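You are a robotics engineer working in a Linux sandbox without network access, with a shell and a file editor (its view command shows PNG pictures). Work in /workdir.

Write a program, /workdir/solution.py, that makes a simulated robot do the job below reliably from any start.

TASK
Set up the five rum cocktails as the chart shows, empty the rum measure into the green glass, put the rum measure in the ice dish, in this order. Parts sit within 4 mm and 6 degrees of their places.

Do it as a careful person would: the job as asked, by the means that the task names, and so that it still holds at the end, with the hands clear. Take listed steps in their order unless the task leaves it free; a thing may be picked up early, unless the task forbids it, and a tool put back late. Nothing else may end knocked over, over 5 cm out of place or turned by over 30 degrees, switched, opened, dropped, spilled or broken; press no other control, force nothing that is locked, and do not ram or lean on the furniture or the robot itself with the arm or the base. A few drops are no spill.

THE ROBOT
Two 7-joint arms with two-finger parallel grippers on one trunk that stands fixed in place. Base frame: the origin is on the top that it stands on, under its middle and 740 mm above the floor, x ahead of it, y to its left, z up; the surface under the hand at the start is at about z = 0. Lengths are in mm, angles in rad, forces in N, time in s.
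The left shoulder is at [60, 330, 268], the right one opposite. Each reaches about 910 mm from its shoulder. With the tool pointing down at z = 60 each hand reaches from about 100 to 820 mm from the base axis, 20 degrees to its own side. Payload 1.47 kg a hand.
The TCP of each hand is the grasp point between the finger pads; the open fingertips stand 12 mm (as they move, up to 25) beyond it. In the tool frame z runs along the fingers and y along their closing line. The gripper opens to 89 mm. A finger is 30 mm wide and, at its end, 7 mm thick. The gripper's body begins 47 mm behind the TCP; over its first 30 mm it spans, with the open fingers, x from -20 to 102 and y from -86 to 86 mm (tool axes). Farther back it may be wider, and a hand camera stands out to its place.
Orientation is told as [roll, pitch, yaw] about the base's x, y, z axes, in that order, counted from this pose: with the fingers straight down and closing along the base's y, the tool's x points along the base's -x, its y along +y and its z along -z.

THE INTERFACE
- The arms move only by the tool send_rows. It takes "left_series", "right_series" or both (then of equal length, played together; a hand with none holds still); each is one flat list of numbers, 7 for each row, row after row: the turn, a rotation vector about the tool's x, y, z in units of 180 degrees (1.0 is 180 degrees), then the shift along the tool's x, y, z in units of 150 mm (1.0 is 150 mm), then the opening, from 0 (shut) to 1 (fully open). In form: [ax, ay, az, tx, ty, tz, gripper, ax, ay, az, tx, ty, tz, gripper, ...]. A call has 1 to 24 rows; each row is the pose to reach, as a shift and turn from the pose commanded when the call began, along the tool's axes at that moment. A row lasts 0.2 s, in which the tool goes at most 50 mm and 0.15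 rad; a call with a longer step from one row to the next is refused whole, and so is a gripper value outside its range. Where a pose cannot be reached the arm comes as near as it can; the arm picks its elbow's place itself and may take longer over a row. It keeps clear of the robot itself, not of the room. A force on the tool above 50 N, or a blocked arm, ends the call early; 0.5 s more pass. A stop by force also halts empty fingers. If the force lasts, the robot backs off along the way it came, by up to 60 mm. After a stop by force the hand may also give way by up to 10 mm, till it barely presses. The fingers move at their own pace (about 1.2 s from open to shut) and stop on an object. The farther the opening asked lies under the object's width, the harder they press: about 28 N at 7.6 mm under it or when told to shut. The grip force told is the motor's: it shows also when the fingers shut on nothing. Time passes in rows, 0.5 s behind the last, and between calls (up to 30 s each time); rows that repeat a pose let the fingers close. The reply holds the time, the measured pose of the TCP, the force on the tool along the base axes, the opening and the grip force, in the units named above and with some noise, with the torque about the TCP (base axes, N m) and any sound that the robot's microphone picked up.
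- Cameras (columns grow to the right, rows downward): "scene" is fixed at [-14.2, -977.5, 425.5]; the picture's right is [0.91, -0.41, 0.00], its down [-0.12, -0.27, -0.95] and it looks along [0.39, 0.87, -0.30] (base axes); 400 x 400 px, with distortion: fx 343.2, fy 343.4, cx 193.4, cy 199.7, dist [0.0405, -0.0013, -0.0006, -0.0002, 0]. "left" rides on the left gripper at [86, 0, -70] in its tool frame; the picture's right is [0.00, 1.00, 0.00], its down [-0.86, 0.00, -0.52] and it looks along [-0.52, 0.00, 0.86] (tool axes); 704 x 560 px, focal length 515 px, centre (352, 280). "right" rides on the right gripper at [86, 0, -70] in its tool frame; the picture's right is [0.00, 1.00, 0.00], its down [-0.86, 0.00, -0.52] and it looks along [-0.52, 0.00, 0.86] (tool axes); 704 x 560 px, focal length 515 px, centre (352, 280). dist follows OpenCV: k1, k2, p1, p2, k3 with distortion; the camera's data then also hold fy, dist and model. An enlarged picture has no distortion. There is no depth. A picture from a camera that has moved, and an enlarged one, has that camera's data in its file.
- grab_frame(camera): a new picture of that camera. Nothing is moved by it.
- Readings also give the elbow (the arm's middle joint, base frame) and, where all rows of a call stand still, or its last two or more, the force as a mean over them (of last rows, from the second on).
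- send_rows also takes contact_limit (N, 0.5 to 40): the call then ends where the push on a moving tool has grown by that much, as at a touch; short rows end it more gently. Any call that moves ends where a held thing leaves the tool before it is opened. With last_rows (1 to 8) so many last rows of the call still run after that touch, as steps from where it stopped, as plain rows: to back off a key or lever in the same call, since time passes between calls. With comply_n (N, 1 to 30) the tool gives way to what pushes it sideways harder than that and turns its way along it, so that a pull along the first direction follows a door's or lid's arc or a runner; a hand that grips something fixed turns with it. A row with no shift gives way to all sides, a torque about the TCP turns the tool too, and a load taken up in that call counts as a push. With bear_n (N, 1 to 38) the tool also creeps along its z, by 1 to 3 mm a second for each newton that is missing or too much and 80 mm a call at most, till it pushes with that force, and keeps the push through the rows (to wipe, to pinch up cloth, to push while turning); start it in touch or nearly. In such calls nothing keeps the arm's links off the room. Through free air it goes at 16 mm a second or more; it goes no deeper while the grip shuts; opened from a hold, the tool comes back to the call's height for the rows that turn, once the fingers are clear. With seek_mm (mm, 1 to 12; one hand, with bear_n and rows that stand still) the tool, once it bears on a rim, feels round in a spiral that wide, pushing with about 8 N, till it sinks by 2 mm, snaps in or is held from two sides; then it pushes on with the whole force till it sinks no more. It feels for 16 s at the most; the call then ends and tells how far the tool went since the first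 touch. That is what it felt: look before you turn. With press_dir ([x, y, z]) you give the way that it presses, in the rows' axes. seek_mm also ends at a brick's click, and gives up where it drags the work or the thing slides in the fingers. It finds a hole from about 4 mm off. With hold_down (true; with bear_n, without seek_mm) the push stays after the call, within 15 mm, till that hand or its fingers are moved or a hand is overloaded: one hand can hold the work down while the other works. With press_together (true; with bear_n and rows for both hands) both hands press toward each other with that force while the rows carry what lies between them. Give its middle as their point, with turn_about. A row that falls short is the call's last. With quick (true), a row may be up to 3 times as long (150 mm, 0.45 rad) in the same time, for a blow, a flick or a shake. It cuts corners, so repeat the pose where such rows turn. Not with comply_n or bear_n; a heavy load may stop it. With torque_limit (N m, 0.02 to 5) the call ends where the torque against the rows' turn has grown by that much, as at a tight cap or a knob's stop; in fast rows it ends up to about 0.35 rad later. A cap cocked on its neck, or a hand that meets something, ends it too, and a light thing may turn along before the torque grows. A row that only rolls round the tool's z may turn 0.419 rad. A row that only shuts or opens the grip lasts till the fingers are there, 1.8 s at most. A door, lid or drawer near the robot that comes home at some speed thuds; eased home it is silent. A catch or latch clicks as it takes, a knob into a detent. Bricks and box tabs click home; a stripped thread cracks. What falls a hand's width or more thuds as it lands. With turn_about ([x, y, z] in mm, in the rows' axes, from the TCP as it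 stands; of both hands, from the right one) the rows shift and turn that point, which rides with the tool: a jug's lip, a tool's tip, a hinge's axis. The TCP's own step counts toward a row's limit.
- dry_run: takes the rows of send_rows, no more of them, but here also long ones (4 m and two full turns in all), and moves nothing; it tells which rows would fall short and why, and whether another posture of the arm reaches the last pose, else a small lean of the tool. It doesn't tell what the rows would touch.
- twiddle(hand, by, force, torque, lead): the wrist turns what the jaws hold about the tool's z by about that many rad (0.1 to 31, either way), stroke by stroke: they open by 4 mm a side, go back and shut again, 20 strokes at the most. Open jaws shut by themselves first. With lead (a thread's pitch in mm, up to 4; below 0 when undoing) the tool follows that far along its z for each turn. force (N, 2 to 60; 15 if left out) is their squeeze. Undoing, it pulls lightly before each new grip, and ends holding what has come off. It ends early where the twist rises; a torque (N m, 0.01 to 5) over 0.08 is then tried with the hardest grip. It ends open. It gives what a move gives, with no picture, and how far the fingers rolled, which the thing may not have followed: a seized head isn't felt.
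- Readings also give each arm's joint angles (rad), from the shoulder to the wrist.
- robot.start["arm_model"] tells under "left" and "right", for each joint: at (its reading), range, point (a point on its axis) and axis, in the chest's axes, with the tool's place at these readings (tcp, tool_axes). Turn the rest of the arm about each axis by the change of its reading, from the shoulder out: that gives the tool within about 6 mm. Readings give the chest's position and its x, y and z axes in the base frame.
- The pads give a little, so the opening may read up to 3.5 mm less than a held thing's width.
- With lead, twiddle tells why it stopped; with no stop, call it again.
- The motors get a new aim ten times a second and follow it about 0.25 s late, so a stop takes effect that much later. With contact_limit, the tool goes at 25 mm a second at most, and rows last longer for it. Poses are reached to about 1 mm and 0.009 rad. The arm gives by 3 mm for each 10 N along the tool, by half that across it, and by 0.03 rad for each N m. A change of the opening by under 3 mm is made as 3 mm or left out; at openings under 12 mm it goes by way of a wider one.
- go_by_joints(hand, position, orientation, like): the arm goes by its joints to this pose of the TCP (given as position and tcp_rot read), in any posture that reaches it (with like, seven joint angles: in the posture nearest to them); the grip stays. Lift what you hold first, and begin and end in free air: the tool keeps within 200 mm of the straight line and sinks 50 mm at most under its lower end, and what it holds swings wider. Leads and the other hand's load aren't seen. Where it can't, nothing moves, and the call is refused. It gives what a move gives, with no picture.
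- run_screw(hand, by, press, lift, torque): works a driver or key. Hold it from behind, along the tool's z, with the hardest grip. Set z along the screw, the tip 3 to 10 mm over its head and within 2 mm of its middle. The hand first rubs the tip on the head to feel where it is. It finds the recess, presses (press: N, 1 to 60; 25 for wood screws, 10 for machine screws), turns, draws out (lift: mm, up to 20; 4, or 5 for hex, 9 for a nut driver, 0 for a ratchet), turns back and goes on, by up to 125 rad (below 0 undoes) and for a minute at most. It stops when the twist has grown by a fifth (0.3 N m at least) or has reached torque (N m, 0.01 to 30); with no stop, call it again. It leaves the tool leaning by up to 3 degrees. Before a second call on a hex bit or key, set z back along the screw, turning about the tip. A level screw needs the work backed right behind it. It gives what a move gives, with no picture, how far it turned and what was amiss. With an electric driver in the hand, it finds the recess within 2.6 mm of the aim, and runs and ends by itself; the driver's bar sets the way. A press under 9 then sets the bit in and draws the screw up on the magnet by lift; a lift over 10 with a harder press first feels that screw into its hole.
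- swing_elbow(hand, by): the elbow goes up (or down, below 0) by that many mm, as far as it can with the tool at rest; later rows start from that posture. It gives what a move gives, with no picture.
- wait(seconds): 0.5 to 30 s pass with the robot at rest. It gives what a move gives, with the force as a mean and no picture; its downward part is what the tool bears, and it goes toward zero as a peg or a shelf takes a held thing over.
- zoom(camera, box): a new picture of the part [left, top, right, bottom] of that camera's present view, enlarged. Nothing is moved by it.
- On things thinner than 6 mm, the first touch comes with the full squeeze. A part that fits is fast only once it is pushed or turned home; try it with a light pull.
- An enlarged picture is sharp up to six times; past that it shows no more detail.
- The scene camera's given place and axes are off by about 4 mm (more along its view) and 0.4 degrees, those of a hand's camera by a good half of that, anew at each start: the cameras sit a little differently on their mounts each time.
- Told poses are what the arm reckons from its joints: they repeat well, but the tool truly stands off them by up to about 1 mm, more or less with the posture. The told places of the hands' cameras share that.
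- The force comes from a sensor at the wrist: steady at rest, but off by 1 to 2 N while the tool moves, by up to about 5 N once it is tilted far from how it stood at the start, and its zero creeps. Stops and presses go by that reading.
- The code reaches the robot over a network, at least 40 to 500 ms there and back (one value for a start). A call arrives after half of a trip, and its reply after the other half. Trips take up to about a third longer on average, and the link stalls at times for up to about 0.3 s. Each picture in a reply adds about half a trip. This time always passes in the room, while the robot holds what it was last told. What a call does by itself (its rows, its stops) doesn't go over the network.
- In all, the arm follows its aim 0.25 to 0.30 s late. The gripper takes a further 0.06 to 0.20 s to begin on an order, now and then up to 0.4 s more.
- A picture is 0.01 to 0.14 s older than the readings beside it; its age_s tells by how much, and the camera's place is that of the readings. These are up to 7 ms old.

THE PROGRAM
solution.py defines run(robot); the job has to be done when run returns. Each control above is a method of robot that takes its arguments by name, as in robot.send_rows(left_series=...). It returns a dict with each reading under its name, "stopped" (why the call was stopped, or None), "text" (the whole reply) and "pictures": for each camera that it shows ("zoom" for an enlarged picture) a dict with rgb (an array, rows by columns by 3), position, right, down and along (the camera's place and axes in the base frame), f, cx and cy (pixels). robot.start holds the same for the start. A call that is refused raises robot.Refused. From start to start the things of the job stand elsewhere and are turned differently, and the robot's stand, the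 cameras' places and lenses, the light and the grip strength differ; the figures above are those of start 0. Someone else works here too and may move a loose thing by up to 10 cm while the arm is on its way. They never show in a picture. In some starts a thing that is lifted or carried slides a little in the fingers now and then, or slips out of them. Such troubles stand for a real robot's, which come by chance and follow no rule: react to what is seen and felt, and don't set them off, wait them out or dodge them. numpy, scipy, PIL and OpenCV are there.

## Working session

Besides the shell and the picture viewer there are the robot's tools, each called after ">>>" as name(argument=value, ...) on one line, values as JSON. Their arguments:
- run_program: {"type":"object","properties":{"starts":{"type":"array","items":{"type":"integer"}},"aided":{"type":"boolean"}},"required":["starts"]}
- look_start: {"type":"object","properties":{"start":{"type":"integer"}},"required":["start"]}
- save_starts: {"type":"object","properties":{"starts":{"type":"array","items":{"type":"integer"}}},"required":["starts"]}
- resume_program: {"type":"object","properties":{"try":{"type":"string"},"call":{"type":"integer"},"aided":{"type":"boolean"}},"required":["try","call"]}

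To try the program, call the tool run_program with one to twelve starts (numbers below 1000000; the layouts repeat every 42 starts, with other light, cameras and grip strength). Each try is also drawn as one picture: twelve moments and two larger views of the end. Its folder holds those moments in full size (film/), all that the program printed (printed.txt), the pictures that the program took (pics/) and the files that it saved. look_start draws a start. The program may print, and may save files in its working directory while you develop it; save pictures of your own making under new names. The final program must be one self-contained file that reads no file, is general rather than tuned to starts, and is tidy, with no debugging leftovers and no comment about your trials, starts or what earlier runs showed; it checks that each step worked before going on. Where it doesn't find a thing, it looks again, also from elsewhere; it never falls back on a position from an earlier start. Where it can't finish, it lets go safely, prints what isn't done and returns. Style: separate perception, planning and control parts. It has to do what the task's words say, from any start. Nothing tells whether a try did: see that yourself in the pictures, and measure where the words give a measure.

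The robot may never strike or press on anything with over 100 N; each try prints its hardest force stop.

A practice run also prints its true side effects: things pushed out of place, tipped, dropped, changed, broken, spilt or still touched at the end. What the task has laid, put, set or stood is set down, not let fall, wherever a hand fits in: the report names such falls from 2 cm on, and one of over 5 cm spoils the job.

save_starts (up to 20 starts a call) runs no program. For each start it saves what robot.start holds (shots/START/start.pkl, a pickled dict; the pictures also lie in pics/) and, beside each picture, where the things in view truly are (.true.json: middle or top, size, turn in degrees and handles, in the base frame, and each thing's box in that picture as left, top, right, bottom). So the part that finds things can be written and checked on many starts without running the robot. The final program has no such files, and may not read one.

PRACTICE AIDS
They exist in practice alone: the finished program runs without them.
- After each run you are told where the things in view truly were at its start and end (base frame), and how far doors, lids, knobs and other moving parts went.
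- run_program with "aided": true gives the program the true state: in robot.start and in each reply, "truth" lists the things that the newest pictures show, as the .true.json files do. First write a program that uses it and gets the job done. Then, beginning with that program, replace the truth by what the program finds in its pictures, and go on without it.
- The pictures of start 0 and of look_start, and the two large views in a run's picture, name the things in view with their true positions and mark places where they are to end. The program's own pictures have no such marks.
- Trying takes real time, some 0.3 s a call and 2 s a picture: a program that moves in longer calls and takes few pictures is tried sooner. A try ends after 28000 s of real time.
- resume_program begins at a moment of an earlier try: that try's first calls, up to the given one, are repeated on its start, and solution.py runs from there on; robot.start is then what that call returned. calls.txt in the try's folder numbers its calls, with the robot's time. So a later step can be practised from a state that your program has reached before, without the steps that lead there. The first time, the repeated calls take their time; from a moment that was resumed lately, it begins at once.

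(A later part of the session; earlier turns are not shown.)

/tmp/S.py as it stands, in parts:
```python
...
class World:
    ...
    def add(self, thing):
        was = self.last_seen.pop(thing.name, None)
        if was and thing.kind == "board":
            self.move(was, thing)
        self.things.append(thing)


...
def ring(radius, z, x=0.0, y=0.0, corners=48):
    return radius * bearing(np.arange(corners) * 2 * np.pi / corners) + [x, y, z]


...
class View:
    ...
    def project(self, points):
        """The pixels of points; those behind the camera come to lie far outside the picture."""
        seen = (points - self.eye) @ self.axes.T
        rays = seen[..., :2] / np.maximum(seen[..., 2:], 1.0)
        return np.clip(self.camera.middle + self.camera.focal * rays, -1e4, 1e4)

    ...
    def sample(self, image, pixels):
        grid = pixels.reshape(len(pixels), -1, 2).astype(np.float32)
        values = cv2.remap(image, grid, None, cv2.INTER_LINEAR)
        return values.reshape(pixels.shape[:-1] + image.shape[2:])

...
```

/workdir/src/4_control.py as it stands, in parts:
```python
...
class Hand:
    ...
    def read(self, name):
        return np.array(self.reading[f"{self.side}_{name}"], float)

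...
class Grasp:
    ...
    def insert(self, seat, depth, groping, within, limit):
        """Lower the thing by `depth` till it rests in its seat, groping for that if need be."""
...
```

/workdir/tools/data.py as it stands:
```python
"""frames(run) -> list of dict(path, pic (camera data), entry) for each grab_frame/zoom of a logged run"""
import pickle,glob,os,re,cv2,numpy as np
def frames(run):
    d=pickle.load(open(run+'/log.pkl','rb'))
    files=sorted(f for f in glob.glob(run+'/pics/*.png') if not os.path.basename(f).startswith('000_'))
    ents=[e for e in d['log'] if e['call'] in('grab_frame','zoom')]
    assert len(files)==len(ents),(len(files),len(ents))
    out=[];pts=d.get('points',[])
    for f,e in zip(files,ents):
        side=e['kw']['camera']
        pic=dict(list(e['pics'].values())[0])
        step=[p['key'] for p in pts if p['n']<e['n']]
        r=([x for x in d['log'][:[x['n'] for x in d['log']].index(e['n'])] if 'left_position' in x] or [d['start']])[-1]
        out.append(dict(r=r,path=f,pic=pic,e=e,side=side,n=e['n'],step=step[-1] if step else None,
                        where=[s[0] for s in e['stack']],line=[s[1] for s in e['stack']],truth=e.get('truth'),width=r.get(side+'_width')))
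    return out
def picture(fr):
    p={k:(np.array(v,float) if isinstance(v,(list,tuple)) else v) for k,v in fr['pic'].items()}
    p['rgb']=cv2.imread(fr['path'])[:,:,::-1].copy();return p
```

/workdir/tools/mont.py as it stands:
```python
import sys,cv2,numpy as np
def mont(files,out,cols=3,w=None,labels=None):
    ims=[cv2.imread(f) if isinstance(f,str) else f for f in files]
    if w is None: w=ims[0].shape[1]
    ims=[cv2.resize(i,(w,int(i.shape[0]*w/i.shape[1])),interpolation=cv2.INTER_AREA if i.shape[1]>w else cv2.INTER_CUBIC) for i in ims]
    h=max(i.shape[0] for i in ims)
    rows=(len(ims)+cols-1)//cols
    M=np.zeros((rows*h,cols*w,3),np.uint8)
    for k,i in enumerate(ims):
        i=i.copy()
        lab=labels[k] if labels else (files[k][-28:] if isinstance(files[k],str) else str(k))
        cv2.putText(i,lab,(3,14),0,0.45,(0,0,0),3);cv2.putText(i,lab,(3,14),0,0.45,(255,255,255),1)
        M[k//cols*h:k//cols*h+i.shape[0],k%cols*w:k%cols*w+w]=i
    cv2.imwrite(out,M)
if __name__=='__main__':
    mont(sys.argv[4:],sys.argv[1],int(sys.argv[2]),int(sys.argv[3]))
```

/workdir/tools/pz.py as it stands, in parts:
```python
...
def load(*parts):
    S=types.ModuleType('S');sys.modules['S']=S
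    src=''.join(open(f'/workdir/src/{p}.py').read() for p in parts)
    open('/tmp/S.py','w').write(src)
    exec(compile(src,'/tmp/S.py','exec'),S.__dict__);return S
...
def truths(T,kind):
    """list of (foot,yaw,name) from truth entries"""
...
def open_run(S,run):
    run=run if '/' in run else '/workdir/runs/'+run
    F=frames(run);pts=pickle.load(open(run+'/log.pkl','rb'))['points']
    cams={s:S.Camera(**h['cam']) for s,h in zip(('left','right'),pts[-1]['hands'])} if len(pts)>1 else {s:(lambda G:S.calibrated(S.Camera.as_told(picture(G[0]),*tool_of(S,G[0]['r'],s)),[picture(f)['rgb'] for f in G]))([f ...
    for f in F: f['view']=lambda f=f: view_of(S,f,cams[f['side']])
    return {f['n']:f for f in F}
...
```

```bash
cd /workdir; cat src/1_facts.py; sed -n 1,200p src/3_planning.py
```

```text
"""Five rum cocktails: glasses onto the tasting board, ice, fruit, then the rum.

The file has five parts: facts and geometry, perception, planning, control, and the job.
Lengths are in mm, angles in rad and forces in N; places are in the robot's base frame.
"""
from collections import Counter
from copy import copy
from dataclasses import dataclass, replace
from functools import cached_property
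from itertools import islice, product

import cv2
import numpy as np
from scipy import optimize
from scipy.spatial.transform import Rotation

# ======================================================================================
# Facts and geometry
# ======================================================================================

# The chart, in the order of the names on the board: glass, fruit, and the turn of the ice
# block against the board as the top view draws it (None: no ice).
CHART = (
    ("green", "lime", np.radians(0)),
    ("blue", "lime", np.radians(25)),
    ("orange", "orange", np.radians(50)),
    ("yellow", "pineapple", None),
    ("red", "lemon", None),
)
COLOURS = tuple(row[0] for row in CHART)
STANDING = ("board", "dish", "rack", "measure", *(f"{colour} glass" for colour in COLOURS))
NEEDED = Counter([*STANDING, *(row[1] for row in CHART),
                  *("ice" for row in CHART if row[2] is not None)])
FRUIT_BEARING = np.radians(30)  # where on the rim the top view draws the fruit

BOARD_HALF, BOARD_TOP = (240.0, 56.0), 22.0
WELL_PITCH, WELL_OFFSET, WELL_RADIUS, WELL_FLOOR = 92.0, 12.0, 26.8, 13.0
LABEL_OFFSET, LABEL_HALF = -40.0, (42.0, 9.6)
GLASS_HEIGHT, GLASS_RADIUS, RIM_RADIUS = 82.0, 29.0, 27.9
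FOOT_RADIUS, GLASS_FLOOR = 25.5, 14.5
ICE_SIDE = 31.0
DISH_HALF, DISH_TOP, DISH_FLOOR = 67.5, 14.0, 4.0
MEASURE_HEIGHT, MEASURE_RADIUS, MEASURE_FOOT_RADIUS = 56.0, 21.5, 17.0
RACK_HALF, RACK_TOP, RACK_FLOOR, RACK_PITCH = (34.0, 88.0), 17.0, 5.0, 34.0
FRUIT_THICKNESS, SLIT_RADIUS = 7.0, 26.9  # the latter: where the slit goes over a glass's wall
FRUIT_SIZES = {  # width, height and depth of the slit
    "lime": (44.0, 43.0, 24.5),
    "lemon": (50.0, 49.0, 27.5),
    "orange": (56.0, 55.0, 30.5),
    "pineapple": (50.0, 44.0, 24.0),
}
VESSELS = {  # height, and the radii of the rim and of the foot
    "glass": (GLASS_HEIGHT, GLASS_RADIUS, FOOT_RADIUS),
    "measure": (MEASURE_HEIGHT, MEASURE_RADIUS, MEASURE_FOOT_RADIUS),
}
VESSEL_SIZE = 45.0  # about that of either
HOLDERS = {"ice": "dish", **dict.fromkeys(FRUIT_SIZES, "rack")}

COUNTER = np.array([310.0, 0.0, 0.0]), (300.0, 860.0)  # middle and span of where things may be
CHART_FOOT, CHART_LEAN, CHART_HEIGHT = 500.0, np.radians(20), 265.0  # the charts stand behind this

FULL_OPENING, FINGER_WIDTH = 88.9, 30.0
CAMERA_PLACE = np.array([85.7, 0.2, -70.6])  # in the tool's axes
CAMERA_SLANT = 0.544  # between the camera's view and the fingers
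TOOL_DOWN = np.diag([-1.0, 1.0, -1.0])
UP = np.array([0.0, 0.0, 1.0])


class Trouble(Exception):
    """A step did not work out."""


def wrap(angle, period=2 * np.pi):
    return (angle + period / 2) % period - period / 2


def bearing(angle):
    """The level unit vector (or vectors) at this angle."""
    return np.stack([np.cos(angle), np.sin(angle), np.zeros_like(angle, float)], -1)


def upright(yaw):
    """The axes (columns) of something that stands upright."""
    return np.stack([bearing(yaw), bearing(yaw + np.pi / 2), UP], 1)


def yaw_of(axes):
    return float(np.arctan2(-axes[0, 1], axes[1, 1]))


def level_distance(a, b):
    return float(np.hypot(a[0] - b[0], a[1] - b[1]))


def at_height(point, z):
    return np.array([point[0], point[1], z], float)


def tip_reach(opening):
    """How far the fingertips stand beyond the TCP; they swing on parallel links."""
    return float(np.sqrt(55.0**2 - (opening / 2 - 9.0) ** 2) - 30.0)


@dataclass(frozen=True)
class Pose:
    """A pose of the TCP. The camera looks toward `heading`; a positive `tilt` raises the camera
    over the fingers; `roll` takes the closing line out of level."""

    place: np.ndarray
    heading: float
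    tilt: float = 0.0
    roll: float = 0.0

    @staticmethod
    def of(place, axes):
        return Pose(place, *Rotation.from_matrix(axes @ TOOL_DOWN).as_euler("ZYX"))

    @cached_property
    def axes(self):
        return Rotation.from_euler("ZYX", self.angles).as_matrix() @ TOOL_DOWN

    @property
    def angles(self):
        return np.array([self.heading, self.tilt, self.roll])

    def shifted(self, by):
        return replace(self, place=self.place + by)

    def raised_to(self, z):
        return replace(self, place=at_height(self.place, z))

    def bringing(self, tool_point, target):
        """This pose, shifted so that a point given in the tool's axes is at the target."""
        return replace(self, place=target - self.axes @ tool_point)


def aimed(heading, tilt=0.0, roll=0.0):
    return Pose(np.zeros(3), heading, tilt, roll)


@dataclass(eq=False)
class Thing:
    """Something on the counter: the middle of its underside, and its turn."""

    kind: str
    foot: np.ndarray
    yaw: float = 0.0
    colour: str = None  # of a glass
    served: bool = False  # it is on the board, or in or on a glass there
    lean: float = 0.0  # of a vessel that has fallen over, with its mouth toward the yaw

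    @property
    def name(self):
        return f"{self.colour} glass" if self.colour else self.kind

    @property
    def shape(self):
        return f"lying {self.kind}" if self.lean else self.kind

    @property
    def axes(self):
        return Rotation.from_euler("ZY", [self.yaw, self.lean]).as_matrix()

    def point(self, x, y, z=0.0):
        return self.foot + self.axes @ (x, y, z)

    def placed(self, points):
        """Points that are given in the thing's own axes."""
        return self.foot + points @ self.axes.T

    def fallen_over(self):
        """This vessel lying on its side."""
        height, radius, foot_radius = VESSELS[self.kind]
        return replace(self, foot=self.foot + foot_radius * UP, served=False,
                       lean=np.pi / 2 - (radius - foot_radius) / height)

    @property
    def middle(self):
        """The middle of the outline."""
        return self.point(0, 0, VESSELS[self.kind][0] / 2) if self.lean else self.foot

    @property
    def outline(self):
        """Half length, half width and corner radius as seen from above, and the top's height."""
        if self.kind in VESSELS:
            height, radius, _ = VESSELS[self.kind]
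            shape = (height / 2, radius, 0, radius + 4) if self.lean else (0, 0, radius, height)
        elif self.kind in FRUIT_SIZES:
            width, height, _ = FRUIT_SIZES[self.kind]
            shape = width / 2, FRUIT_THICKNESS / 2, 0, height
        else:
            shape = {"board": (*BOARD_HALF, 0, BOARD_TOP), "rack": (*RACK_HALF, 0, RACK_TOP),
                     "dish": (DISH_HALF, DISH_HALF, 0, DISH_TOP),
                     "ice": (ICE_SIDE / 2, ICE_SIDE / 2, 0, ICE_SIDE)}[self.kind]
        return *shape[:3], self.foot[2] + shape[3]

    def gap_to(self, point):
        """How far a point is from the thing as seen from above; 0 over it."""
        half_x, half_y, radius, _ = self.outline
        beyond = np.abs((point - self.middle) @ upright(self.yaw))[:2] - (half_x, half_y)
        return max(float(np.linalg.norm(np.maximum(beyond, 0))) - radius, 0.0)


class World:
    """What is known about the things on the counter."""

    def __init__(self):
        self.things = []
        self.last_seen = {}  # things that have gone missing, by name
        self.failed_grips = []  # their poses; something unknown may be in the way there
        self.measure_empty = False

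    def get(self, name):
        return next((thing for thing in self.things if thing.name == name), None)

    def loose(self, name):
        """The things of this name that have not been served yet."""
        return [thing for thing in self.things if thing.name == name and not thing.served]

    def unserved(self, name):
        """How many things of this name are still to be served."""
        return NEEDED[name] - sum(thing.served for thing in self.things if thing.name == name)

    def lacks(self, names):
        """Those of the names of which a thing has gone missing, or is needed and not at hand."""
        return [name for name in names
                if name in self.last_seen or (self.unserved(name) and not self.loose(name))]

    def well(self, colour):
        along = (COLOURS.index(colour) - 2) * WELL_PITCH
        return self.get("board").point(along, WELL_OFFSET, WELL_FLOOR)

    def holder(self, thing):
        """The dish or the rack, for ice or fruit that is still in it."""
        holder = self.get(HOLDERS.get(thing.kind))
        return holder if holder and not thing.served and holder.gap_to(thing.foot) == 0 else None

    def floor_at(self, point, size):
        """The height of what would carry a small thing of this size at a place."""
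        board, dish = self.get("board"), self.get("dish")
        if board and board.gap_to(point) < size / 3:
            off_well = min(level_distance(point, self.well(colour)) for colour in COLOURS)
            return WELL_FLOOR if off_well < WELL_RADIUS - size / 2 else BOARD_TOP
        return DISH_FLOOR if dish and dish.gap_to(point) == 0 else 0.0

    def load_of(self, thing):
        """What lies in the dish or the rack, or has been served on the board."""
        if thing.kind == "board":
            return [other for other in self.things if other.served]
        return [other for other in self.things if self.holder(other) is thing]

    def served_with(self, glass, kind):
        """The ice in a glass, or the fruit on it."""
        return next((thing for thing in self.things if thing.served and thing.kind == kind
                     and level_distance(thing.foot, glass.foot) < WELL_PITCH / 2), None)

    def move(self, thing, found):
        """A thing has been seen better, or elsewhere; its load goes along with it."""
        for moved in [*self.load_of(thing), thing]:
            moved.foot = found.point(*(moved.foot - thing.foot) @ upright(thing.yaw))
            moved.yaw += found.yaw - thing.yaw

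    def forget(self, thing):
        """A thing is not where it was thought to be. A holder and its load go together."""
        holder = self.holder(thing) or thing
        for gone in [holder, *self.load_of(holder), thing]:
            if gone in self.things and (gone is thing or not gone.served):
                self.things.remove(gone)
                self.last_seen[gone.name] = gone
        self.last_seen[thing.name] = thing

    def add(self, thing):
        was = self.last_seen.pop(thing.name, None)
        if was and thing.kind == "board":
            self.move(was, thing)
        self.things.append(thing)


# ======================================================================================
# Planning
# ======================================================================================

CARRY_HEIGHT = 190.0  # of the TCP; what hangs from the hand then clears every garnish
ANY_HEADING = tuple(np.radians(np.arange(0, 360, 15)))
RIGHTING_TILTS = (1.1, 0.95, 1.25, 0.8, 1.4, -0.8, -0.65)  # these can stand a lying vessel up
POUR_PATH = (  # the tip in degrees, and how far the lip is inside and above the glass's rim
    (22, 11, 42), (32, 12, 30), (45, 13, 20),
    (60, 14, 16), (75, 15, 14), (90, 17, 14), (105, 20, 14),
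)


class Arm:
    """The kinematics of one arm, for judging poses before the robot is asked about them."""

    def __init__(self, model, chest):
        self.rest = np.array(model["at"])
        self.low, self.high = np.array(model["range"]).T
        self.low[[3, 5]] = 0.72, 0.3  # the elbow is not to stretch, nor the wrist to flip over
        self.points = np.array(model["point"]) + chest
        self.axes = np.array(model["axis"])
        self.tcp = np.array(model["tcp"]) + chest
        self.tool = np.array(model["tool_axes"]).T
        self.shoulder = self.points[0]
        self.swing_sense, self.roll_sense = np.sign(self.axes[[0, 6], 2])

    def azimuth(self, place):
        return np.arctan2(place[1] - self.shoulder[1], place[0] - self.shoulder[0])

    def twist(self, pose):
        """The heading against the arm's own direction: 0 in the middle of the wrist's range."""
        return wrap(pose.heading - self.azimuth(pose.place) - np.pi)

    def forward(self, joints):
        """Joint points, joint axes, TCP and tool axes for many postures at once."""
        turn, shift = np.tile(np.eye(3), (len(joints), 1, 1)), np.zeros((len(joints), 3))
        points, axes = [], []
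        for point, axis, angles in zip(self.points, self.axes, (joints - self.rest).T):
            points.append(turn @ point + shift)
            axes.append(turn @ axis)
            turn = turn @ Rotation.from_rotvec(angles[:, None] * axis).as_matrix()
            shift = points[-1] - turn @ point
        return np.stack(points, 1), np.stack(axes, 1), turn @ self.tcp + shift, turn @ self.tool

    def postures(self, poses):
        """Elbow-up postures for the poses, and how much room (rad) each leaves to the limits."""
        places, tools = np.array([p.place for p in poses]), np.array([p.axes for p in poses])
        joints = np.tile([0.0, -0.2, 0.0, 1.9, 0.0, 1.4, 0.0], (len(poses), 1))
        joints[:, 0] = [self.swing_sense * self.azimuth(place) for place in places]
        joints[:, 6] = [self.roll_sense * self.twist(pose) for pose in poses]
        for step in range(36):
            points, axes, tcp, tool = self.forward(joints)
            turn = Rotation.from_matrix(tools @ tool.transpose(0, 2, 1)).as_rotvec()
            error = np.hstack([(places - tcp) / 300, turn])[..., None]
            jacobian = np.concatenate([np.cross(axes, tcp[:, None] - points) / 300, axes], 2)
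            inverse = jacobian @ np.linalg.inv(
                jacobian.transpose(0, 2, 1) @ jacobian + 1e-3 * np.eye(6))
            pull = (joints * [0, 0, -0.4, 0, -0.1, 0, 0])[..., None] * (step < 28)
            change = (inverse @ (error - jacobian.transpose(0, 2, 1) @ pull) + pull)[..., 0]
            joints += change / np.maximum(1, np.abs(change).max(1, keepdims=True) / 0.3)
        slack = np.minimum(joints - self.low, self.high - joints).min(1)
        return joints, np.where(np.abs(error).max((1, 2)) < 0.01, slack, -1.0)

    def elbow_height(self, pose):
        return self.forward(self.postures([pose])[0])[0][0, 3, 2]

    def link_spheres(self, joints):
        """Spheres (x, y, z, radius) along the forearm and the wrist."""
        points = self.forward(joints)[0]
        elbow, wrist, flange = points[:, 3], points[:, 5], points[:, 6]
        middles = [wrist + (elbow - wrist) * share for share in (0, 0.2, 0.4, 0.7)]
        middles = np.stack(middles + [(wrist + flange) / 2], 1)
        return np.concatenate([middles, np.full(middles.shape[:2] + (1,), 55.0)], 2)


def hand_spheres(opening):
    """Spheres (x, y, z, radius) in the tool's axes that fill the hand at this opening."""
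    tip, half = tip_reach(opening), opening / 2
    spheres = [(90, 0, -81, 19), (58, 0, -106, 9), (0, 0, -180, 42), (0, 0, -225, 48)]
    for side in (-1, 1):
        spheres += [(x, side * (half + 3.5), tip - 3.5, 3.5) for x in (-12, 0, 12)]
        spheres += [(x, side * (half + 6.5), tip - back, 6.5)
                    for x in (-9, 9) for back in (16, 27, 38)]
        spheres += [(0, side * (half + 12), tip - 48, 11), (0, side * (half + 26), tip - 60, 9),
                    (0, side * (half * 0.8 + 43), tip - 76, 10)]
        spheres += [(0, side * 27, -70, 27), (0, side * 20, -102, 33), (0, side * 14, -132, 37)]
    return np.array(spheres, float)


def spheres_at(poses, spheres):
    middles = np.array([spheres[:, :3] @ pose.axes.T + pose.place for pose in poses])
    return np.concatenate([middles, np.broadcast_to(spheres[:, 3:], (*middles.shape[:2], 1))], 2)


def block_gap(blocks, spheres):
    """The least distance to upright blocks for each set of spheres (sets, spheres, 4).

    A block is x, y, yaw, half length, half width, corner radius and the height of its top.
    """
    x, y, yaw, half_x, half_y, corner, top = np.reshape(blocks, (-1, 7)).T
    dx, dy, z = spheres[..., :1] - x, spheres[..., 1:2] - y, spheres[..., 2:3]
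    out_x = np.abs(dx * np.cos(yaw) + dy * np.sin(yaw)) - half_x
    out_y = np.abs(dy * np.cos(yaw) - dx * np.sin(yaw)) - half_y
    aside = np.hypot(np.maximum(out_x, 0), np.maximum(out_y, 0)) - corner
    gaps = np.where((aside > 0) & (z > top), np.hypot(aside, z - top), np.maximum(aside, z - top))
    return (gaps - spheres[..., 3:]).min((1, 2), initial=1000.0)


def trunk_gap(arm, spheres, own_radius):
    """The gap to the middle post and the arms' columns, with the margins that the robot keeps."""
    x, y, _ = arm.shoulder
    return block_gap([(x, y, 0, 0, 0, own_radius, 330), (x, -y, 0, 0, 0, 97, 350),
                      (0, 0, 0, 0, 0, 60, 110), (-20, 0, 0, 0, 0, own_radius - 35, 800)], spheres)


class Room:
    """What must not be touched: the things on the counter, the counter and the charts."""

    def __init__(self, world, without=()):
        self.blocks = [(*thing.middle[:2], thing.yaw, *thing.outline) for thing in world.things
                       if thing not in without]
        self.failed_grips = world.failed_grips
        # The charts lean back from behind everything that stands on the counter.
        self.chart_foot = max([CHART_FOOT] + [
            thing.middle[0] + (18 + 25 * abs(np.cos(thing.yaw)) if thing.lean else 35)
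            for thing in world.things])

    def chart_gap(self, spheres):
        x, z, radius = spheres[..., 0], spheres[..., 2], spheres[..., 3]
        face = (self.chart_foot - x) * np.cos(CHART_LEAN) + z * np.sin(CHART_LEAN)
        return (np.maximum(face, z - CHART_HEIGHT) - radius).min(1)

    def gap(self, spheres):
        counter = (spheres[..., 2] - spheres[..., 3]).min(1) + 10
        return np.min([block_gap(self.blocks, spheres), self.chart_gap(spheres), counter], 0)

    def doubt(self, pose, chart_gap):
        """What speaks against a pose that seems clear: a chart that stands askew comes nearer
        than the others, and a grip that has failed may fail again."""
        failures = sum(np.linalg.norm(pose.place - other.place) < 25
                       and np.trace(pose.axes.T @ other.axes) > 2.6 for other in self.failed_grips)
        return 0.3 * max(1 - chart_gap / 50, 0) + 0.7 * failures


@dataclass
class Way:
    """One way to do a stage of a step: the poses that it passes, and how good it is."""

    poses: list
    merit: float = 0.0


def rank(arm, room, candidates, opening, load=None):
    """The candidates (lists of poses of one length) that are in reach and clear, best first."""
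    poses = [pose for candidate in candidates for pose in candidate]
    if not poses:
        return []
    joints, slack = arm.postures(poses)
    hand, links = spheres_at(poses, hand_spheres(opening)), arm.link_spheres(joints)
    gap = np.minimum(room.gap(hand), room.gap(links) / 2)
    if load is not None:
        gap = np.minimum(gap, room.gap(spheres_at(poses, load)))
    trunk = np.minimum(trunk_gap(arm, hand, 85), trunk_gap(arm, links, 45))
    twist = np.abs([arm.twist(pose) for pose in poses])
    bend = np.abs(joints[:, [2, 4]]).sum(1)
    doubt = list(map(room.doubt, poses, room.chart_gap(np.concatenate([hand, links], 1))))
    gap, slack, trunk = np.reshape([gap, slack, trunk], (3, len(candidates), -1)).min(2)
    twist, bend, doubt = np.reshape([twist, bend, doubt], (3, len(candidates), -1)).max(2)
    merit = (np.minimum(gap / 10, 1) + np.minimum(slack, 0.5) + np.minimum(trunk / 25, 1)
             - 0.05 * twist - 0.1 * bend - doubt)
    good = (gap >= 2) & (slack > -0.03) & (trunk > -15) & (twist < 3.0)
    return sorted((Way(candidates[k], merit[k]) for k in np.flatnonzero(good)),
                  key=lambda way: -way.merit)


@dataclass(frozen=True)
class Hold:
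    """How a kind of thing is held."""

    width: float  # of the thing between the fingers
    opening: float  # on the way to it
    squeezes: tuple  # the openings to ask for, the gentlest first
    height: float  # of the grip over the thing's foot
    depth: float  # how far beyond the TCP the grip is
    turns: tuple  # the headings that suit the thing, against its own yaw
    tilts: tuple  # the tilts that may be used while the thing is upright, the best first
    lead: float = 0.0  # how far the grip moves to the fingers' lower corner for each rad of tilt
    cost: float = 0.0  # what speaks against it
    roll: float = 0.0  # a quarter turn for a vessel that is held by its two ends
    spin: float = 0.0  # of the hand about the axis of a lying vessel

    def axes(self, tilt):
        """The thing's axes in the tool's."""
        return aimed(0, tilt, self.roll).axes.T

    def foot(self, tilt):
        """Where the thing's foot is in the tool's axes."""
```

```bash
cd /workdir; ls tools /tmp/*.py; cat tools/pz.py | head -50; cat /tmp/v.py; ls runs | wc -l; du -sh runs
```

```text
/tmp/S.py
/tmp/an.py
/tmp/body.py
/tmp/c1.py
/tmp/ch.py
/tmp/ch2.py
/tmp/chk.py
/tmp/chk2.py
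/tmp/chk3.py
/tmp/chk4.py
/tmp/cmp.py
/tmp/cv.py
/tmp/d1.py
/tmp/d2.py
/tmp/d3.py
/tmp/d4.py
/tmp/d5.py
/tmp/d6.py
/tmp/e1.py
/tmp/e2.py
/tmp/e3.py
/tmp/e4.py
/tmp/e5.py
/tmp/e6.py
/tmp/ed.py
/tmp/expo.py
/tmp/fin.py
/tmp/final.py
/tmp/fing.py
/tmp/h1.py
/tmp/h2.py
/tmp/i1.py
/tmp/i2.py
/tmp/i3.py
/tmp/i4.py
/tmp/i5.py
/tmp/i6.py
/tmp/iceset.py
/tmp/it.py
/tmp/it2.py
/tmp/k1.py
/tmp/k2.py
/tmp/l1.py
/tmp/l2.py
/tmp/l3.py
/tmp/l4.py
/tmp/ly.py
/tmp/m.py
/tmp/m1.py
/tmp/m2.py
/tmp/m3.py
/tmp/m4.py
/tmp/m5.py
/tmp/m6.py
/tmp/mg.py
/tmp/near.py
/tmp/p1.py
/tmp/p2.py
/tmp/p3.py
/tmp/pre.py
/tmp/q1.py
/tmp/q2.py
/tmp/q3.py
/tmp/q4.py
/tmp/r1.py
/tmp/r2.py
/tmp/r3.py
/tmp/r4.py
/tmp/rackset.py
/tmp/rt.py
/tmp/rt2.py
/tmp/rt3.py
/tmp/rt4.py
/tmp/rumt.py
/tmp/s18.py
/tmp/s30.py
/tmp/s35.py
/tmp/sol.py
/tmp/t1.py
/tmp/t10.py
/tmp/t11.py
/tmp/t12.py
/tmp/t13.py
/tmp/t14.py
/tmp/t15.py
/tmp/t16.py
/tmp/t17.py
/tmp/t18.py
/tmp/t19.py
/tmp/t2.py
/tmp/t20.py
/tmp/t21.py
/tmp/t22.py
/tmp/t23.py
/tmp/t23b.py
/tmp/t3.py
/tmp/t4.py
/tmp/t5.py
/tmp/t6.py
/tmp/t7.py
/tmp/t8.py
/tmp/t9.py
/tmp/v.py
/tmp/v2.py

tools:
base.py
build.py
data.py
exp.py
inhand.py
judge.py
kinds.py
layout.py
lg.py
mont.py
pz.py
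sum.py
vis.py
"""perception test helpers"""
import sys,types,glob,pickle,json,cv2,numpy as np
sys.path.insert(0,'/workdir/tools')
from data import frames,picture
from mont import mont
np.set_printoptions(precision=2,suppress=True,linewidth=170)
def load(*parts):
    S=types.ModuleType('S');sys.modules['S']=S
    src=''.join(open(f'/workdir/src/{p}.py').read() for p in parts)
    open('/tmp/S.py','w').write(src)
    exec(compile(src,'/tmp/S.py','exec'),S.__dict__);return S
def tool_of(S,r,side):
    return np.array(r[side+'_position'],float),S.Rotation.from_euler('xyz',r[side+'_tcp_rot']).as_matrix()@S.TOOL_DOWN
def view_of(S,fr,cam=None):
    p=picture(fr);t=tool_of(S,fr['r'],fr['side'])
    v=S.View(p['rgb'],cam or S.Camera.as_told(p,*t),*t);v.hide_fingers(fr['width']);return v
def start_view(S,n,side,cal=True):
    d=pickle.load(open(f'/workdir/shots/{n}/start.pkl','rb'))
    p={k:(np.array(v) if isinstance(v,(list,tuple)) else v) for k,v in d['pictures'][side].items()}
    t=tool_of(S,d,side);c=S.Camera.as_told(p,*t)
    if cal: c=S.calibrated(c,[p['rgb']])
    v=S.View(p['rgb'],c,*t);v.hide_fingers(d[side+'_width'])
    v.truth=json.load(open(glob.glob(f'/workdir/shots/{n}/pics/*{side}.true.json')[0]));return v
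def load_run(S,run):
    F=frames('/workdir/runs/'+run);cams={}
    for side in('left','right'):
        G=[f for f in F if f['side']==side and f['step'] and f['step'][0]=='survey' and f['width']>88]
        cams[side]=S.calibrated(S.Camera.as_told(picture(G[0]),*tool_of(S,G[0]['r'],side)),[picture(f)['rgb'] for f in G])
    for f in F: f['view']=lambda f=f: view_of(S,f,cams[f['side']])
    return F,cams
RUNS=['024_start26','024_start5','024_start8','024_start17','020_start0','020_start2']
def draw(view,solids=(),origin=None,axes=None,im=None,col=(0,255,0),k=1):
    if im is None:
        im=cv2.resize((view.rgb*(0.6+0.4*view.clear[...,None])).astype(np.uint8)[:,:,::-1],None,fx=k,fy=k,interpolation=cv2.INTER_CUBIC)
    if solids:
        P=view.outline([(origin+c@axes.T,s) for c,s in solids])[0]
        for u in (view.project(P)+0.5)*k-0.5: cv2.circle(im,(int(u[0]*8),int(u[1]*8)),8,col,-1,cv2.LINE_AA,3)
    return im
def rect(v,o,u,w,hu,hw,s,grid=10):
    a=np.arange(-hu*s,hu*s+1)/s;b=np.arange(-hw*s,hw*s+1)/s
    P=np.array(o,float)+a[None,:,None]*np.array(u)+b[::-1,None,None]*np.array(w)
    uv=v.project(P).astype(np.float32)
    im=np.clip(cv2.remap(v.rgb,uv,None,cv2.INTER_CUBIC),0,255).astype(np.uint8)[:,:,::-1].copy()
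    if grid:
        ov=im.copy()
        for x in range(-int(hu//grid)*grid,int(hu)+1,grid): cv2.line(ov,(int((x+hu)*s),0),(int((x+hu)*s),9999),(255,255,0) if x else (255,0,255),1)
        for y in range(-int(hw//grid)*grid,int(hw)+1,grid): cv2.line(ov,(0,int((hw-y)*s)),(9999,int((hw-y)*s)),(255,255,0) if y else (255,0,255),1)
        im=cv2.addWeighted(im,.6,ov,.4,0)
    return im
def tr(f,name): return [t for t in f['truth'] if t['name'].startswith(name)]
import sys;sys.path.insert(0,'/workdir/tools')
from pz import *
S=load('1_facts','2a_core','2b_find');S.print=lambda *a:0
F=open_run(S,sys.argv[1]);k=float(sys.argv[2])
grid([cv2.putText(draw(F[int(n)]['view']()),n,(10,30),0,1,(0,0,255),2) for n in sys.argv[4:]],int(sys.argv[3]),k=k)
156
8.0G	runs
```

```bash
cd /workdir; sed -n 50,120p tools/pz.py; cat tools/data.py | head -50; ls runs | grep -E "^0(3|4|5)" | cut -c1-3 | uniq -c | tr '\n' ' '
```

```text
def tr(f,name): return [t for t in f['truth'] if t['name'].startswith(name)]
NAMES={'glass':'glass','measure':'rum measure','board':'tasting board','dish':'dish','rack':'garnish rack','ice':'ice block'}
def truths(T,kind):
    """list of (foot,yaw,name) from truth entries"""
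    out={}
    for t in T:
        n=t['name']
        if n==NAMES.get(kind) or (kind=='glass' and n.endswith('glass')) or n.startswith(kind+' w'):
            p=np.array([*t.get('centre',t.get('top'))[:2],t.get('foot_top_z',[0])[0]],float)
            out[tuple(p)]=(p,np.radians(t['yaw']),n)
        if kind=='rack' and n=='orange wheel' and t['foot_top_z'][0]==5 and not any(x['name']=='garnish rack' for x in T):
            a=np.radians(t['yaw']);p=np.array([t['centre'][0]+68*np.sin(a),t['centre'][1]-68*np.cos(a),0]);out[tuple(p)]=(p,a,'rack')
    return list(out.values())
def load_sets(S):
    out=[]
    for a,d,t in pickle.load(open('/tmp/sets.pkl','rb')):
        v=S.View.__new__(S.View);v.__dict__.update(d);v.camera=S.Camera(**d['camera'])
        out.append((a,v,t['things'] if isinstance(t,dict) else t))
    return out
def wake(v):
    import copy
    w=copy.copy(v);w.rgb=v.rgb.astype(np.float32);w.clear=v.clear.astype(np.float32);return w
def open_run(S,run):
    run=run if '/' in run else '/workdir/runs/'+run
    F=frames(run);pts=pickle.load(open(run+'/log.pkl','rb'))['points']
    cams={s:S.Camera(**h['cam']) for s,h in zip(('left','right'),pts[-1]['hands'])} if len(pts)>1 else {s:(lambda G:S.calibrated(S.Camera.as_told(picture(G[0]),*tool_of(S,G[0]['r'],s)),[picture(f)['rgb'] for f in G]))([f for f in F if f['side']==s and f['width']>88][:4]) for s in('left','right')}
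    for f in F: f['view']=lambda f=f: view_of(S,f,cams[f['side']])
    return {f['n']:f for f in F}
def grid(ims,cols,path='/tmp/o.png',k=1):
    ims=[cv2.resize(i,None,fx=k,fy=k,interpolation=cv2.INTER_AREA) for i in ims] if k!=1 else list(ims)
    ims+=[ims[0]*0]*(-len(ims)%cols)
    cv2.imwrite(path,np.vstack([np.hstack(ims[i:i+cols]) for i in range(0,len(ims),cols)]))
def nearest_truth(f,words):
    tcp=np.array(f['r'][f['side']+'_position'])
    t=min((t for t in f['truth'] if 'centre' in t and any(w in t['name'] for w in words)),key=lambda t:np.hypot(*(np.array(t['centre'])-tcp)[:2]))
    return t,np.array([*t['centre'][:2],t['foot_top_z'][0]],float),np.radians(t['yaw'])
def crop(im,v,p,w,h,k=1):
    u=((v.project(np.array(p,float))+0.5)*k).astype(int);im=cv2.copyMakeBorder(im,h,h,w,w,0)
    x,y=np.clip(u[0],0,704*k),np.clip(u[1],0,560*k)
    return im[y+h//2:y+h//2+h,x+w//2:x+w//2+w].copy()
"""frames(run) -> list of dict(path, pic (camera data), entry) for each grab_frame/zoom of a logged run"""
import pickle,glob,os,re,cv2,numpy as np
def frames(run):
    d=pickle.load(open(run+'/log.pkl','rb'))
    files=sorted(f for f in glob.glob(run+'/pics/*.png') if not os.path.basename(f).startswith('000_'))
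    ents=[e for e in d['log'] if e['call'] in('grab_frame','zoom')]
    assert len(files)==len(ents),(len(files),len(ents))
    out=[];pts=d.get('points',[])
    for f,e in zip(files,ents):
        side=e['kw']['camera']
        pic=dict(list(e['pics'].values())[0])
        step=[p['key'] for p in pts if p['n']<e['n']]
        r=([x for x in d['log'][:[x['n'] for x in d['log']].index(e['n'])] if 'left_position' in x] or [d['start']])[-1]
        out.append(dict(r=r,path=f,pic=pic,e=e,side=side,n=e['n'],step=step[-1] if step else None,
                        where=[s[0] for s in e['stack']],line=[s[1] for s in e['stack']],truth=e.get('truth'),width=r.get(side+'_width')))
    return out
def picture(fr):
    p={k:(np.array(v,float) if isinstance(v,(list,tuple)) else v) for k,v in fr['pic'].items()}
    p['rgb']=cv2.imread(fr['path'])[:,:,::-1].copy();return p
      6 030       1 031       4 032       6 033       1 034       1 035       1 036       1 037      11 038       1 039       1 040      10 041       1 042      10 043       6 044      10 045       1 046       1 047      10 048      10 050      10 051 
```

```bash
cd /workdir; cat > /tmp/hue1.py <<'E'
import sys;sys.path.insert(0,'/workdir/tools')
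from pz import *
S=load('1_facts','2a_core','2b_find');S.print=lambda *a:0
out=[];done=set()
for run in sorted(glob.glob('/workdir/runs/0[345]*_start*'))[::-1]:
    st=run.split('start')[-1]
    if st in done: continue
    try: F=open_run(S,run)
    except Exception as x: continue
    F=[f for f in F.values() if f['truth'] and f['step'] and f['step'][0]=='place_glass']
    if len(F)<20: continue
    done.add(st)
    for f in F:
        kind='far' if 'look_around' in f['where'] else 'near' if 'grip' in f['where'] else None
        if not kind: continue
        view=f['view']()
        T=f['truth']['things'] if isinstance(f['truth'],dict) else f['truth']
        for foot,yaw,name in truths(T,'glass'):
            if foot[2]>2: continue
            if kind=='near' and name.split()[0]!=f['step'][1][0]: continue
            spots = foot + np.vstack([S.ring(r, S.GLASS_FLOOR, corners=r) for r in (7, 14, 19)])
            at_rim = spots + (view.eye - spots) * (S.GLASS_HEIGHT - S.GLASS_FLOOR) / (view.eye - spots)[:, 2:]
            direct = np.linalg.norm((at_rim - foot)[:, :2], axis=1) < S.RIM_RADIUS - 3
            px=view.project(spots);ok=view.sample(view.clear,px)>0.99
            if ok.any(): out.append(dict(st=st,run=run.split('/')[-1],n=f['n'],kind=kind,name=name.split()[0],rgb=view.sample(view.rgb,px)[ok],direct=direct[ok]))
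pickle.dump(out,open('/tmp/hues.pkl','wb'));print(len(done),len(out))
E
time python3 /tmp/hue1.py
cat > /tmp/hue2.py <<'E'
import pickle,numpy as np,cv2
D=pickle.load(open('/tmp/hues.pkl','rb'))
for gain in (1,1.22):
  for name in ('red','orange','yellow','green','blue'):
    c=np.vstack([d['rgb'][d['direct']] for d in D if d['name']==name]);c=np.clip(c*gain,0,255).astype(np.float32)
    h,s=cv2.cvtColor(c[None]/255,cv2.COLOR_RGB2HSV)[0].T[:2];h=np.where(h>330,h-360,h);cl=c.max(1)>248
    q=lambda m:(int(m.sum()),np.percentile(h[m],[1,5,25,50,75,95,99]).round().tolist() if m.sum() else None)
    print(gain,name,q((s>.2)&~cl),'clipped',q((s>.2)&cl),'pale',round((s<=.2).mean(),2))
E
python3 /tmp/hue2.py
```

```text
60 1810
1 red (4560, [1.0, 4.0, 6.0, 7.0, 7.0, 10.0, 21.0]) clipped (294, [-7.0, 3.0, 5.0, 6.0, 8.0, 12.0, 17.0]) pale 0.14
1 orange (3509, [17.0, 19.0, 21.0, 22.0, 23.0, 26.0, 28.0]) clipped (895, [18.0, 20.0, 23.0, 24.0, 27.0, 35.0, 39.0]) pale 0.17
1 yellow (2801, [22.0, 37.0, 41.0, 43.0, 46.0, 51.0, 54.0]) clipped (951, [24.0, 40.0, 44.0, 48.0, 55.0, 60.0, 61.0]) pale 0.15
1 green (4285, [21.0, 24.0, 89.0, 94.0, 99.0, 104.0, 110.0]) clipped (23, [93.0, 99.0, 100.0, 100.0, 102.0, 103.0, 104.0]) pale 0.15
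1 blue (3520, [19.0, 22.0, 223.0, 226.0, 229.0, 236.0, 243.0]) clipped (7, [221.0, 221.0, 222.0, 223.0, 224.0, 225.0, 225.0]) pale 0.27
1.22 red (2221, [2.0, 4.0, 6.0, 7.0, 7.0, 10.0, 20.0]) clipped (2524, [0.0, 4.0, 6.0, 7.0, 8.0, 14.0, 24.0]) pale 0.16
1.22 orange (648, [17.0, 19.0, 20.0, 21.0, 22.0, 24.0, 25.0]) clipped (3629, [19.0, 21.0, 24.0, 26.0, 30.0, 41.0, 60.0]) pale 0.19
1.22 yellow (530, [21.0, 22.0, 39.0, 41.0, 44.0, 47.0, 49.0]) clipped (3095, [39.0, 42.0, 48.0, 54.0, 60.0, 60.0, 60.0]) pale 0.18
1.22 green (3901, [21.0, 26.0, 90.0, 94.0, 98.0, 105.0, 110.0]) clipped (338, [19.0, 21.0, 86.0, 95.0, 98.0, 102.0, 103.0]) pale 0.16
1.22 blue (3399, [19.0, 22.0, 224.0, 226.0, 230.0, 236.0, 243.0]) clipped (105, [18.0, 201.0, 215.0, 222.0, 225.0, 228.0, 231.0]) pale 0.28
real	0m36.161s
user	0m33.555s
sys	0m0.824s
```

```bash
cd /workdir; cat > /tmp/hue3.py <<'E'
import pickle,numpy as np,cv2,collections
from scipy import optimize
D=pickle.load(open('/tmp/hues.pkl','rb'))
C=('green','blue','orange','yellow','red')
A={"green": (92, 16), "blue": (235, 30), "orange": (23, 4.5), "yellow": (46, 8),"red": (6, 6)}
wrap=lambda a,p:(a+p/2)%p-p/2
def votes(d,gain,A,B):
    c=np.clip(d['rgb']*gain,0,255).astype(np.float32)
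    h,s=cv2.cvtColor(c[None]/255,cv2.COLOR_RGB2HSV)[0].T[:2];cl=c.max(1)>248
    m,sp=np.where(cl,np.array([B[n] for n in C]).T[...,None],np.array([A[n] for n in C]).T[...,None])
    L=np.exp(-.5*(wrap(h-m,360)/sp)**2)
    return (L/(L.sum(0)+.05))@((s>.2)*np.where(d['direct'],1,.15))
for label,A1,B in (('old',A,A),('new',A,{**A,'orange':(30,7),'yellow':(53,7),'green':(98,12)}),('new2',{**A,'yellow':(44,7),'green':(95,14)},{**A,'orange':(30,8),'yellow':(55,7),'green':(98,12)})):
  for gain in (.6,1,1.1,1.22,1.35):
    bad=[];near=[];marg=[]
    for st in {d['st'] for d in D}:
        E=[d for d in D if d['st']==st]
        first=min(d['n'] for d in E if d['kind']=='near')
        V=np.array([sum((votes(d,gain,A1,B) for d in E if d['name']==n and d['n']<first),np.zeros(5)) for n in C])
        r,c=optimize.linear_sum_assignment(np.sqrt(V),maximize=True)
        if any((r!=c)&(V[r,c]>=3)): bad.append(st)
        for d in E:
            if d['kind']=='near':
                v=votes(d,gain,A1,B)
                if v.max()>10:
                    marg.append(v[C.index(d['name'])]/v.sum())
                    if C[v.argmax()]!=d['name']: near.append((st,d['name'],C[v.argmax()]))
    print(label,gain,bad,len(near),near[:5],np.percentile(marg,[0,1,5]).round(2))
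E
python3 /tmp/hue3.py
```

```text
Traceback (most recent call last):
  File "/tmp/hue3.py", line 18, in <module>
    first=min(d['n'] for d in E if d['kind']=='near')
ValueError: min() iterable argument is empty
```

```bash
cd /workdir; sed -i "s/first=min(d\['n'\] for d in E if d\['kind'\]=='near')/first=min([d['n'] for d in E if d['kind']=='near']+[40])/" /tmp/hue3.py; python3 /tmp/hue3.py
```

```text
old 0.6 [] 10 [('52', 'yellow', 'orange'), ('102', 'green', 'orange'), ('102', 'green', 'orange'), ('34', 'blue', 'orange'), ('34', 'blue', 'orange')] [0.   0.   0.87]
old 1 [] 10 [('52', 'yellow', 'orange'), ('102', 'green', 'orange'), ('102', 'green', 'orange'), ('34', 'blue', 'orange'), ('34', 'blue', 'orange')] [0.   0.   0.87]
old 1.1 [] 10 [('52', 'yellow', 'orange'), ('102', 'green', 'orange'), ('102', 'green', 'orange'), ('34', 'blue', 'orange'), ('34', 'blue', 'orange')] [0.   0.   0.83]
old 1.22 [] 16 [('105', 'orange', 'yellow'), ('54', 'orange', 'yellow'), ('19', 'orange', 'yellow'), ('52', 'yellow', 'orange'), ('102', 'green', 'orange')] [0.   0.   0.48]
old 1.35 ['312', '40'] 33 [('105', 'orange', 'yellow'), ('105', 'orange', 'yellow'), ('105', 'orange', 'yellow'), ('54', 'orange', 'yellow'), ('50', 'orange', 'yellow')] [0.   0.   0.07]
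new 0.6 [] 10 [('52', 'yellow', 'orange'), ('102', 'green', 'orange'), ('102', 'green', 'orange'), ('34', 'blue', 'orange'), ('34', 'blue', 'orange')] [0.   0.   0.87]
new 1 [] 10 [('52', 'yellow', 'orange'), ('102', 'green', 'orange'), ('102', 'green', 'orange'), ('34', 'blue', 'orange'), ('34', 'blue', 'orange')] [0.   0.   0.83]
new 1.1 [] 11 [('19', 'yellow', 'orange'), ('52', 'yellow', 'orange'), ('102', 'green', 'orange'), ('102', 'green', 'orange'), ('34', 'blue', 'orange')] [0.   0.   0.69]
new 1.22 [] 11 [('52', 'yellow', 'orange'), ('102', 'green', 'orange'), ('102', 'green', 'orange'), ('34', 'blue', 'orange'), ('34', 'blue', 'orange')] [0.   0.   0.78]
new 1.35 [] 11 [('19', 'orange', 'yellow'), ('52', 'yellow', 'orange'), ('102', 'green', 'orange'), ('102', 'green', 'orange'), ('34', 'blue', 'orange')] [0.   0.   0.66]
new2 0.6 [] 10 [('52', 'yellow', 'orange'), ('102', 'green', 'orange'), ('102', 'green', 'orange'), ('34', 'blue', 'orange'), ('34', 'blue', 'orange')] [0.   0.   0.87]
new2 1 [] 11 [('28', 'yellow', 'orange'), ('52', 'yellow', 'orange'), ('102', 'green', 'orange'), ('102', 'green', 'orange'), ('34', 'blue', 'orange')] [0.   0.   0.82]
new2 1.1 [] 14 [('19', 'yellow', 'orange'), ('45', 'yellow', 'orange'), ('52', 'yellow', 'orange'), ('102', 'green', 'orange'), ('102', 'green', 'orange')] [0.   0.   0.57]
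new2 1.22 [] 14 [('36', 'yellow', 'orange'), ('238', 'yellow', 'orange'), ('52', 'yellow', 'orange'), ('102', 'green', 'orange'), ('102', 'green', 'orange')] [0.   0.   0.66]
new2 1.35 [] 13 [('315', 'yellow', 'orange'), ('19', 'orange', 'yellow'), ('52', 'yellow', 'orange'), ('102', 'green', 'orange'), ('102', 'green', 'orange')] [0.   0.   0.67]
```

```bash
cd /workdir; cat > /tmp/hue4.py <<'E'
exec(open('/tmp/hue3.py').read().split('for label')[0])
N=[d for d in D if d['kind']=='near' and votes(d,.6,A,A).argmax()==C.index(d['name'])]
for label,A1,B in (('old',A,A),('new',A,{**A,'orange':(30,7),'yellow':(53,7),'green':(98,12)}),('new3',A,{**A,'orange':(28,6),'yellow':(52,8),'green':(98,12)}),('new4',A,{**A,'orange':(29,7),'yellow':(52,8),'green':(98,12)})):
  for gain in (1,1.1,1.22,1.35):
    own=[];oth=[]
    for d in N:
        v=votes(d,gain,A1,B);k=C.index(d['name'])
        if v.max()>10: own.append(v[k]/v.max());oth.append(np.delete(v,k).max()/v.max())
    print(label,gain,np.sort(own)[:6].round(2),np.sort(oth)[::-1][:12].round(2),len(own))
E
python3 /tmp/hue4.py
```

```text
old 1 [1. 1. 1. 1. 1. 1.] [0.16 0.16 0.16 0.15 0.15 0.14 0.14 0.14 0.13 0.13 0.13 0.13] 289
old 1.1 [1. 1. 1. 1. 1. 1.] [0.33 0.32 0.27 0.22 0.2  0.17 0.17 0.17 0.17 0.16 0.16 0.16] 289
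old 1.22 [0.22 0.57 0.64 0.9  0.92 0.92] [1.   1.   1.   1.   1.   1.   0.9  0.87 0.8  0.69 0.6  0.59] 285
old 1.35 [0.04 0.05 0.05 0.06 0.06 0.09] [1. 1. 1. 1. 1. 1. 1. 1. 1. 1. 1. 1.] 278
new 1 [1. 1. 1. 1. 1. 1.] [0.59 0.46 0.44 0.31 0.22 0.19 0.16 0.16 0.16 0.15 0.15 0.15] 288
new 1.1 [0.8 1.  1.  1.  1.  1. ] [1.   0.77 0.76 0.6  0.47 0.43 0.39 0.31 0.28 0.27 0.23 0.22] 285
new 1.22 [0.86 1.   1.   1.   1.   1.  ] [1.   0.71 0.59 0.59 0.43 0.26 0.21 0.17 0.17 0.16 0.16 0.16] 288
new 1.35 [0.58 1.   1.   1.   1.   1.  ] [1.   0.83 0.79 0.72 0.53 0.5  0.5  0.48 0.36 0.33 0.31 0.28] 287
new3 1 [1. 1. 1. 1. 1. 1.] [0.18 0.16 0.16 0.16 0.15 0.15 0.15 0.14 0.14 0.14 0.14 0.14] 288
new3 1.1 [1. 1. 1. 1. 1. 1.] [0.37 0.29 0.23 0.17 0.16 0.16 0.16 0.16 0.15 0.15 0.14 0.14] 289
new3 1.22 [1. 1. 1. 1. 1. 1.] [0.41 0.33 0.27 0.19 0.18 0.18 0.17 0.16 0.16 0.15 0.15 0.15] 288
new3 1.35 [0.24 0.6  0.81 0.96 1.   1.  ] [1.   1.   1.   1.   0.97 0.84 0.83 0.79 0.79 0.77 0.65 0.53] 288
new4 1 [1. 1. 1. 1. 1. 1.] [0.35 0.28 0.27 0.19 0.17 0.16 0.16 0.16 0.15 0.15 0.14 0.14] 288
new4 1.1 [1. 1. 1. 1. 1. 1.] [0.68 0.48 0.44 0.35 0.29 0.27 0.24 0.21 0.2  0.18 0.17 0.17] 287
new4 1.22 [1. 1. 1. 1. 1. 1.] [0.68 0.45 0.35 0.35 0.29 0.24 0.23 0.2  0.18 0.17 0.16 0.16] 289
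new4 1.35 [0.38 0.89 1.   1.   1.   1.  ] [1.   1.   0.83 0.74 0.63 0.62 0.61 0.57 0.56 0.55 0.52 0.51] 287
```

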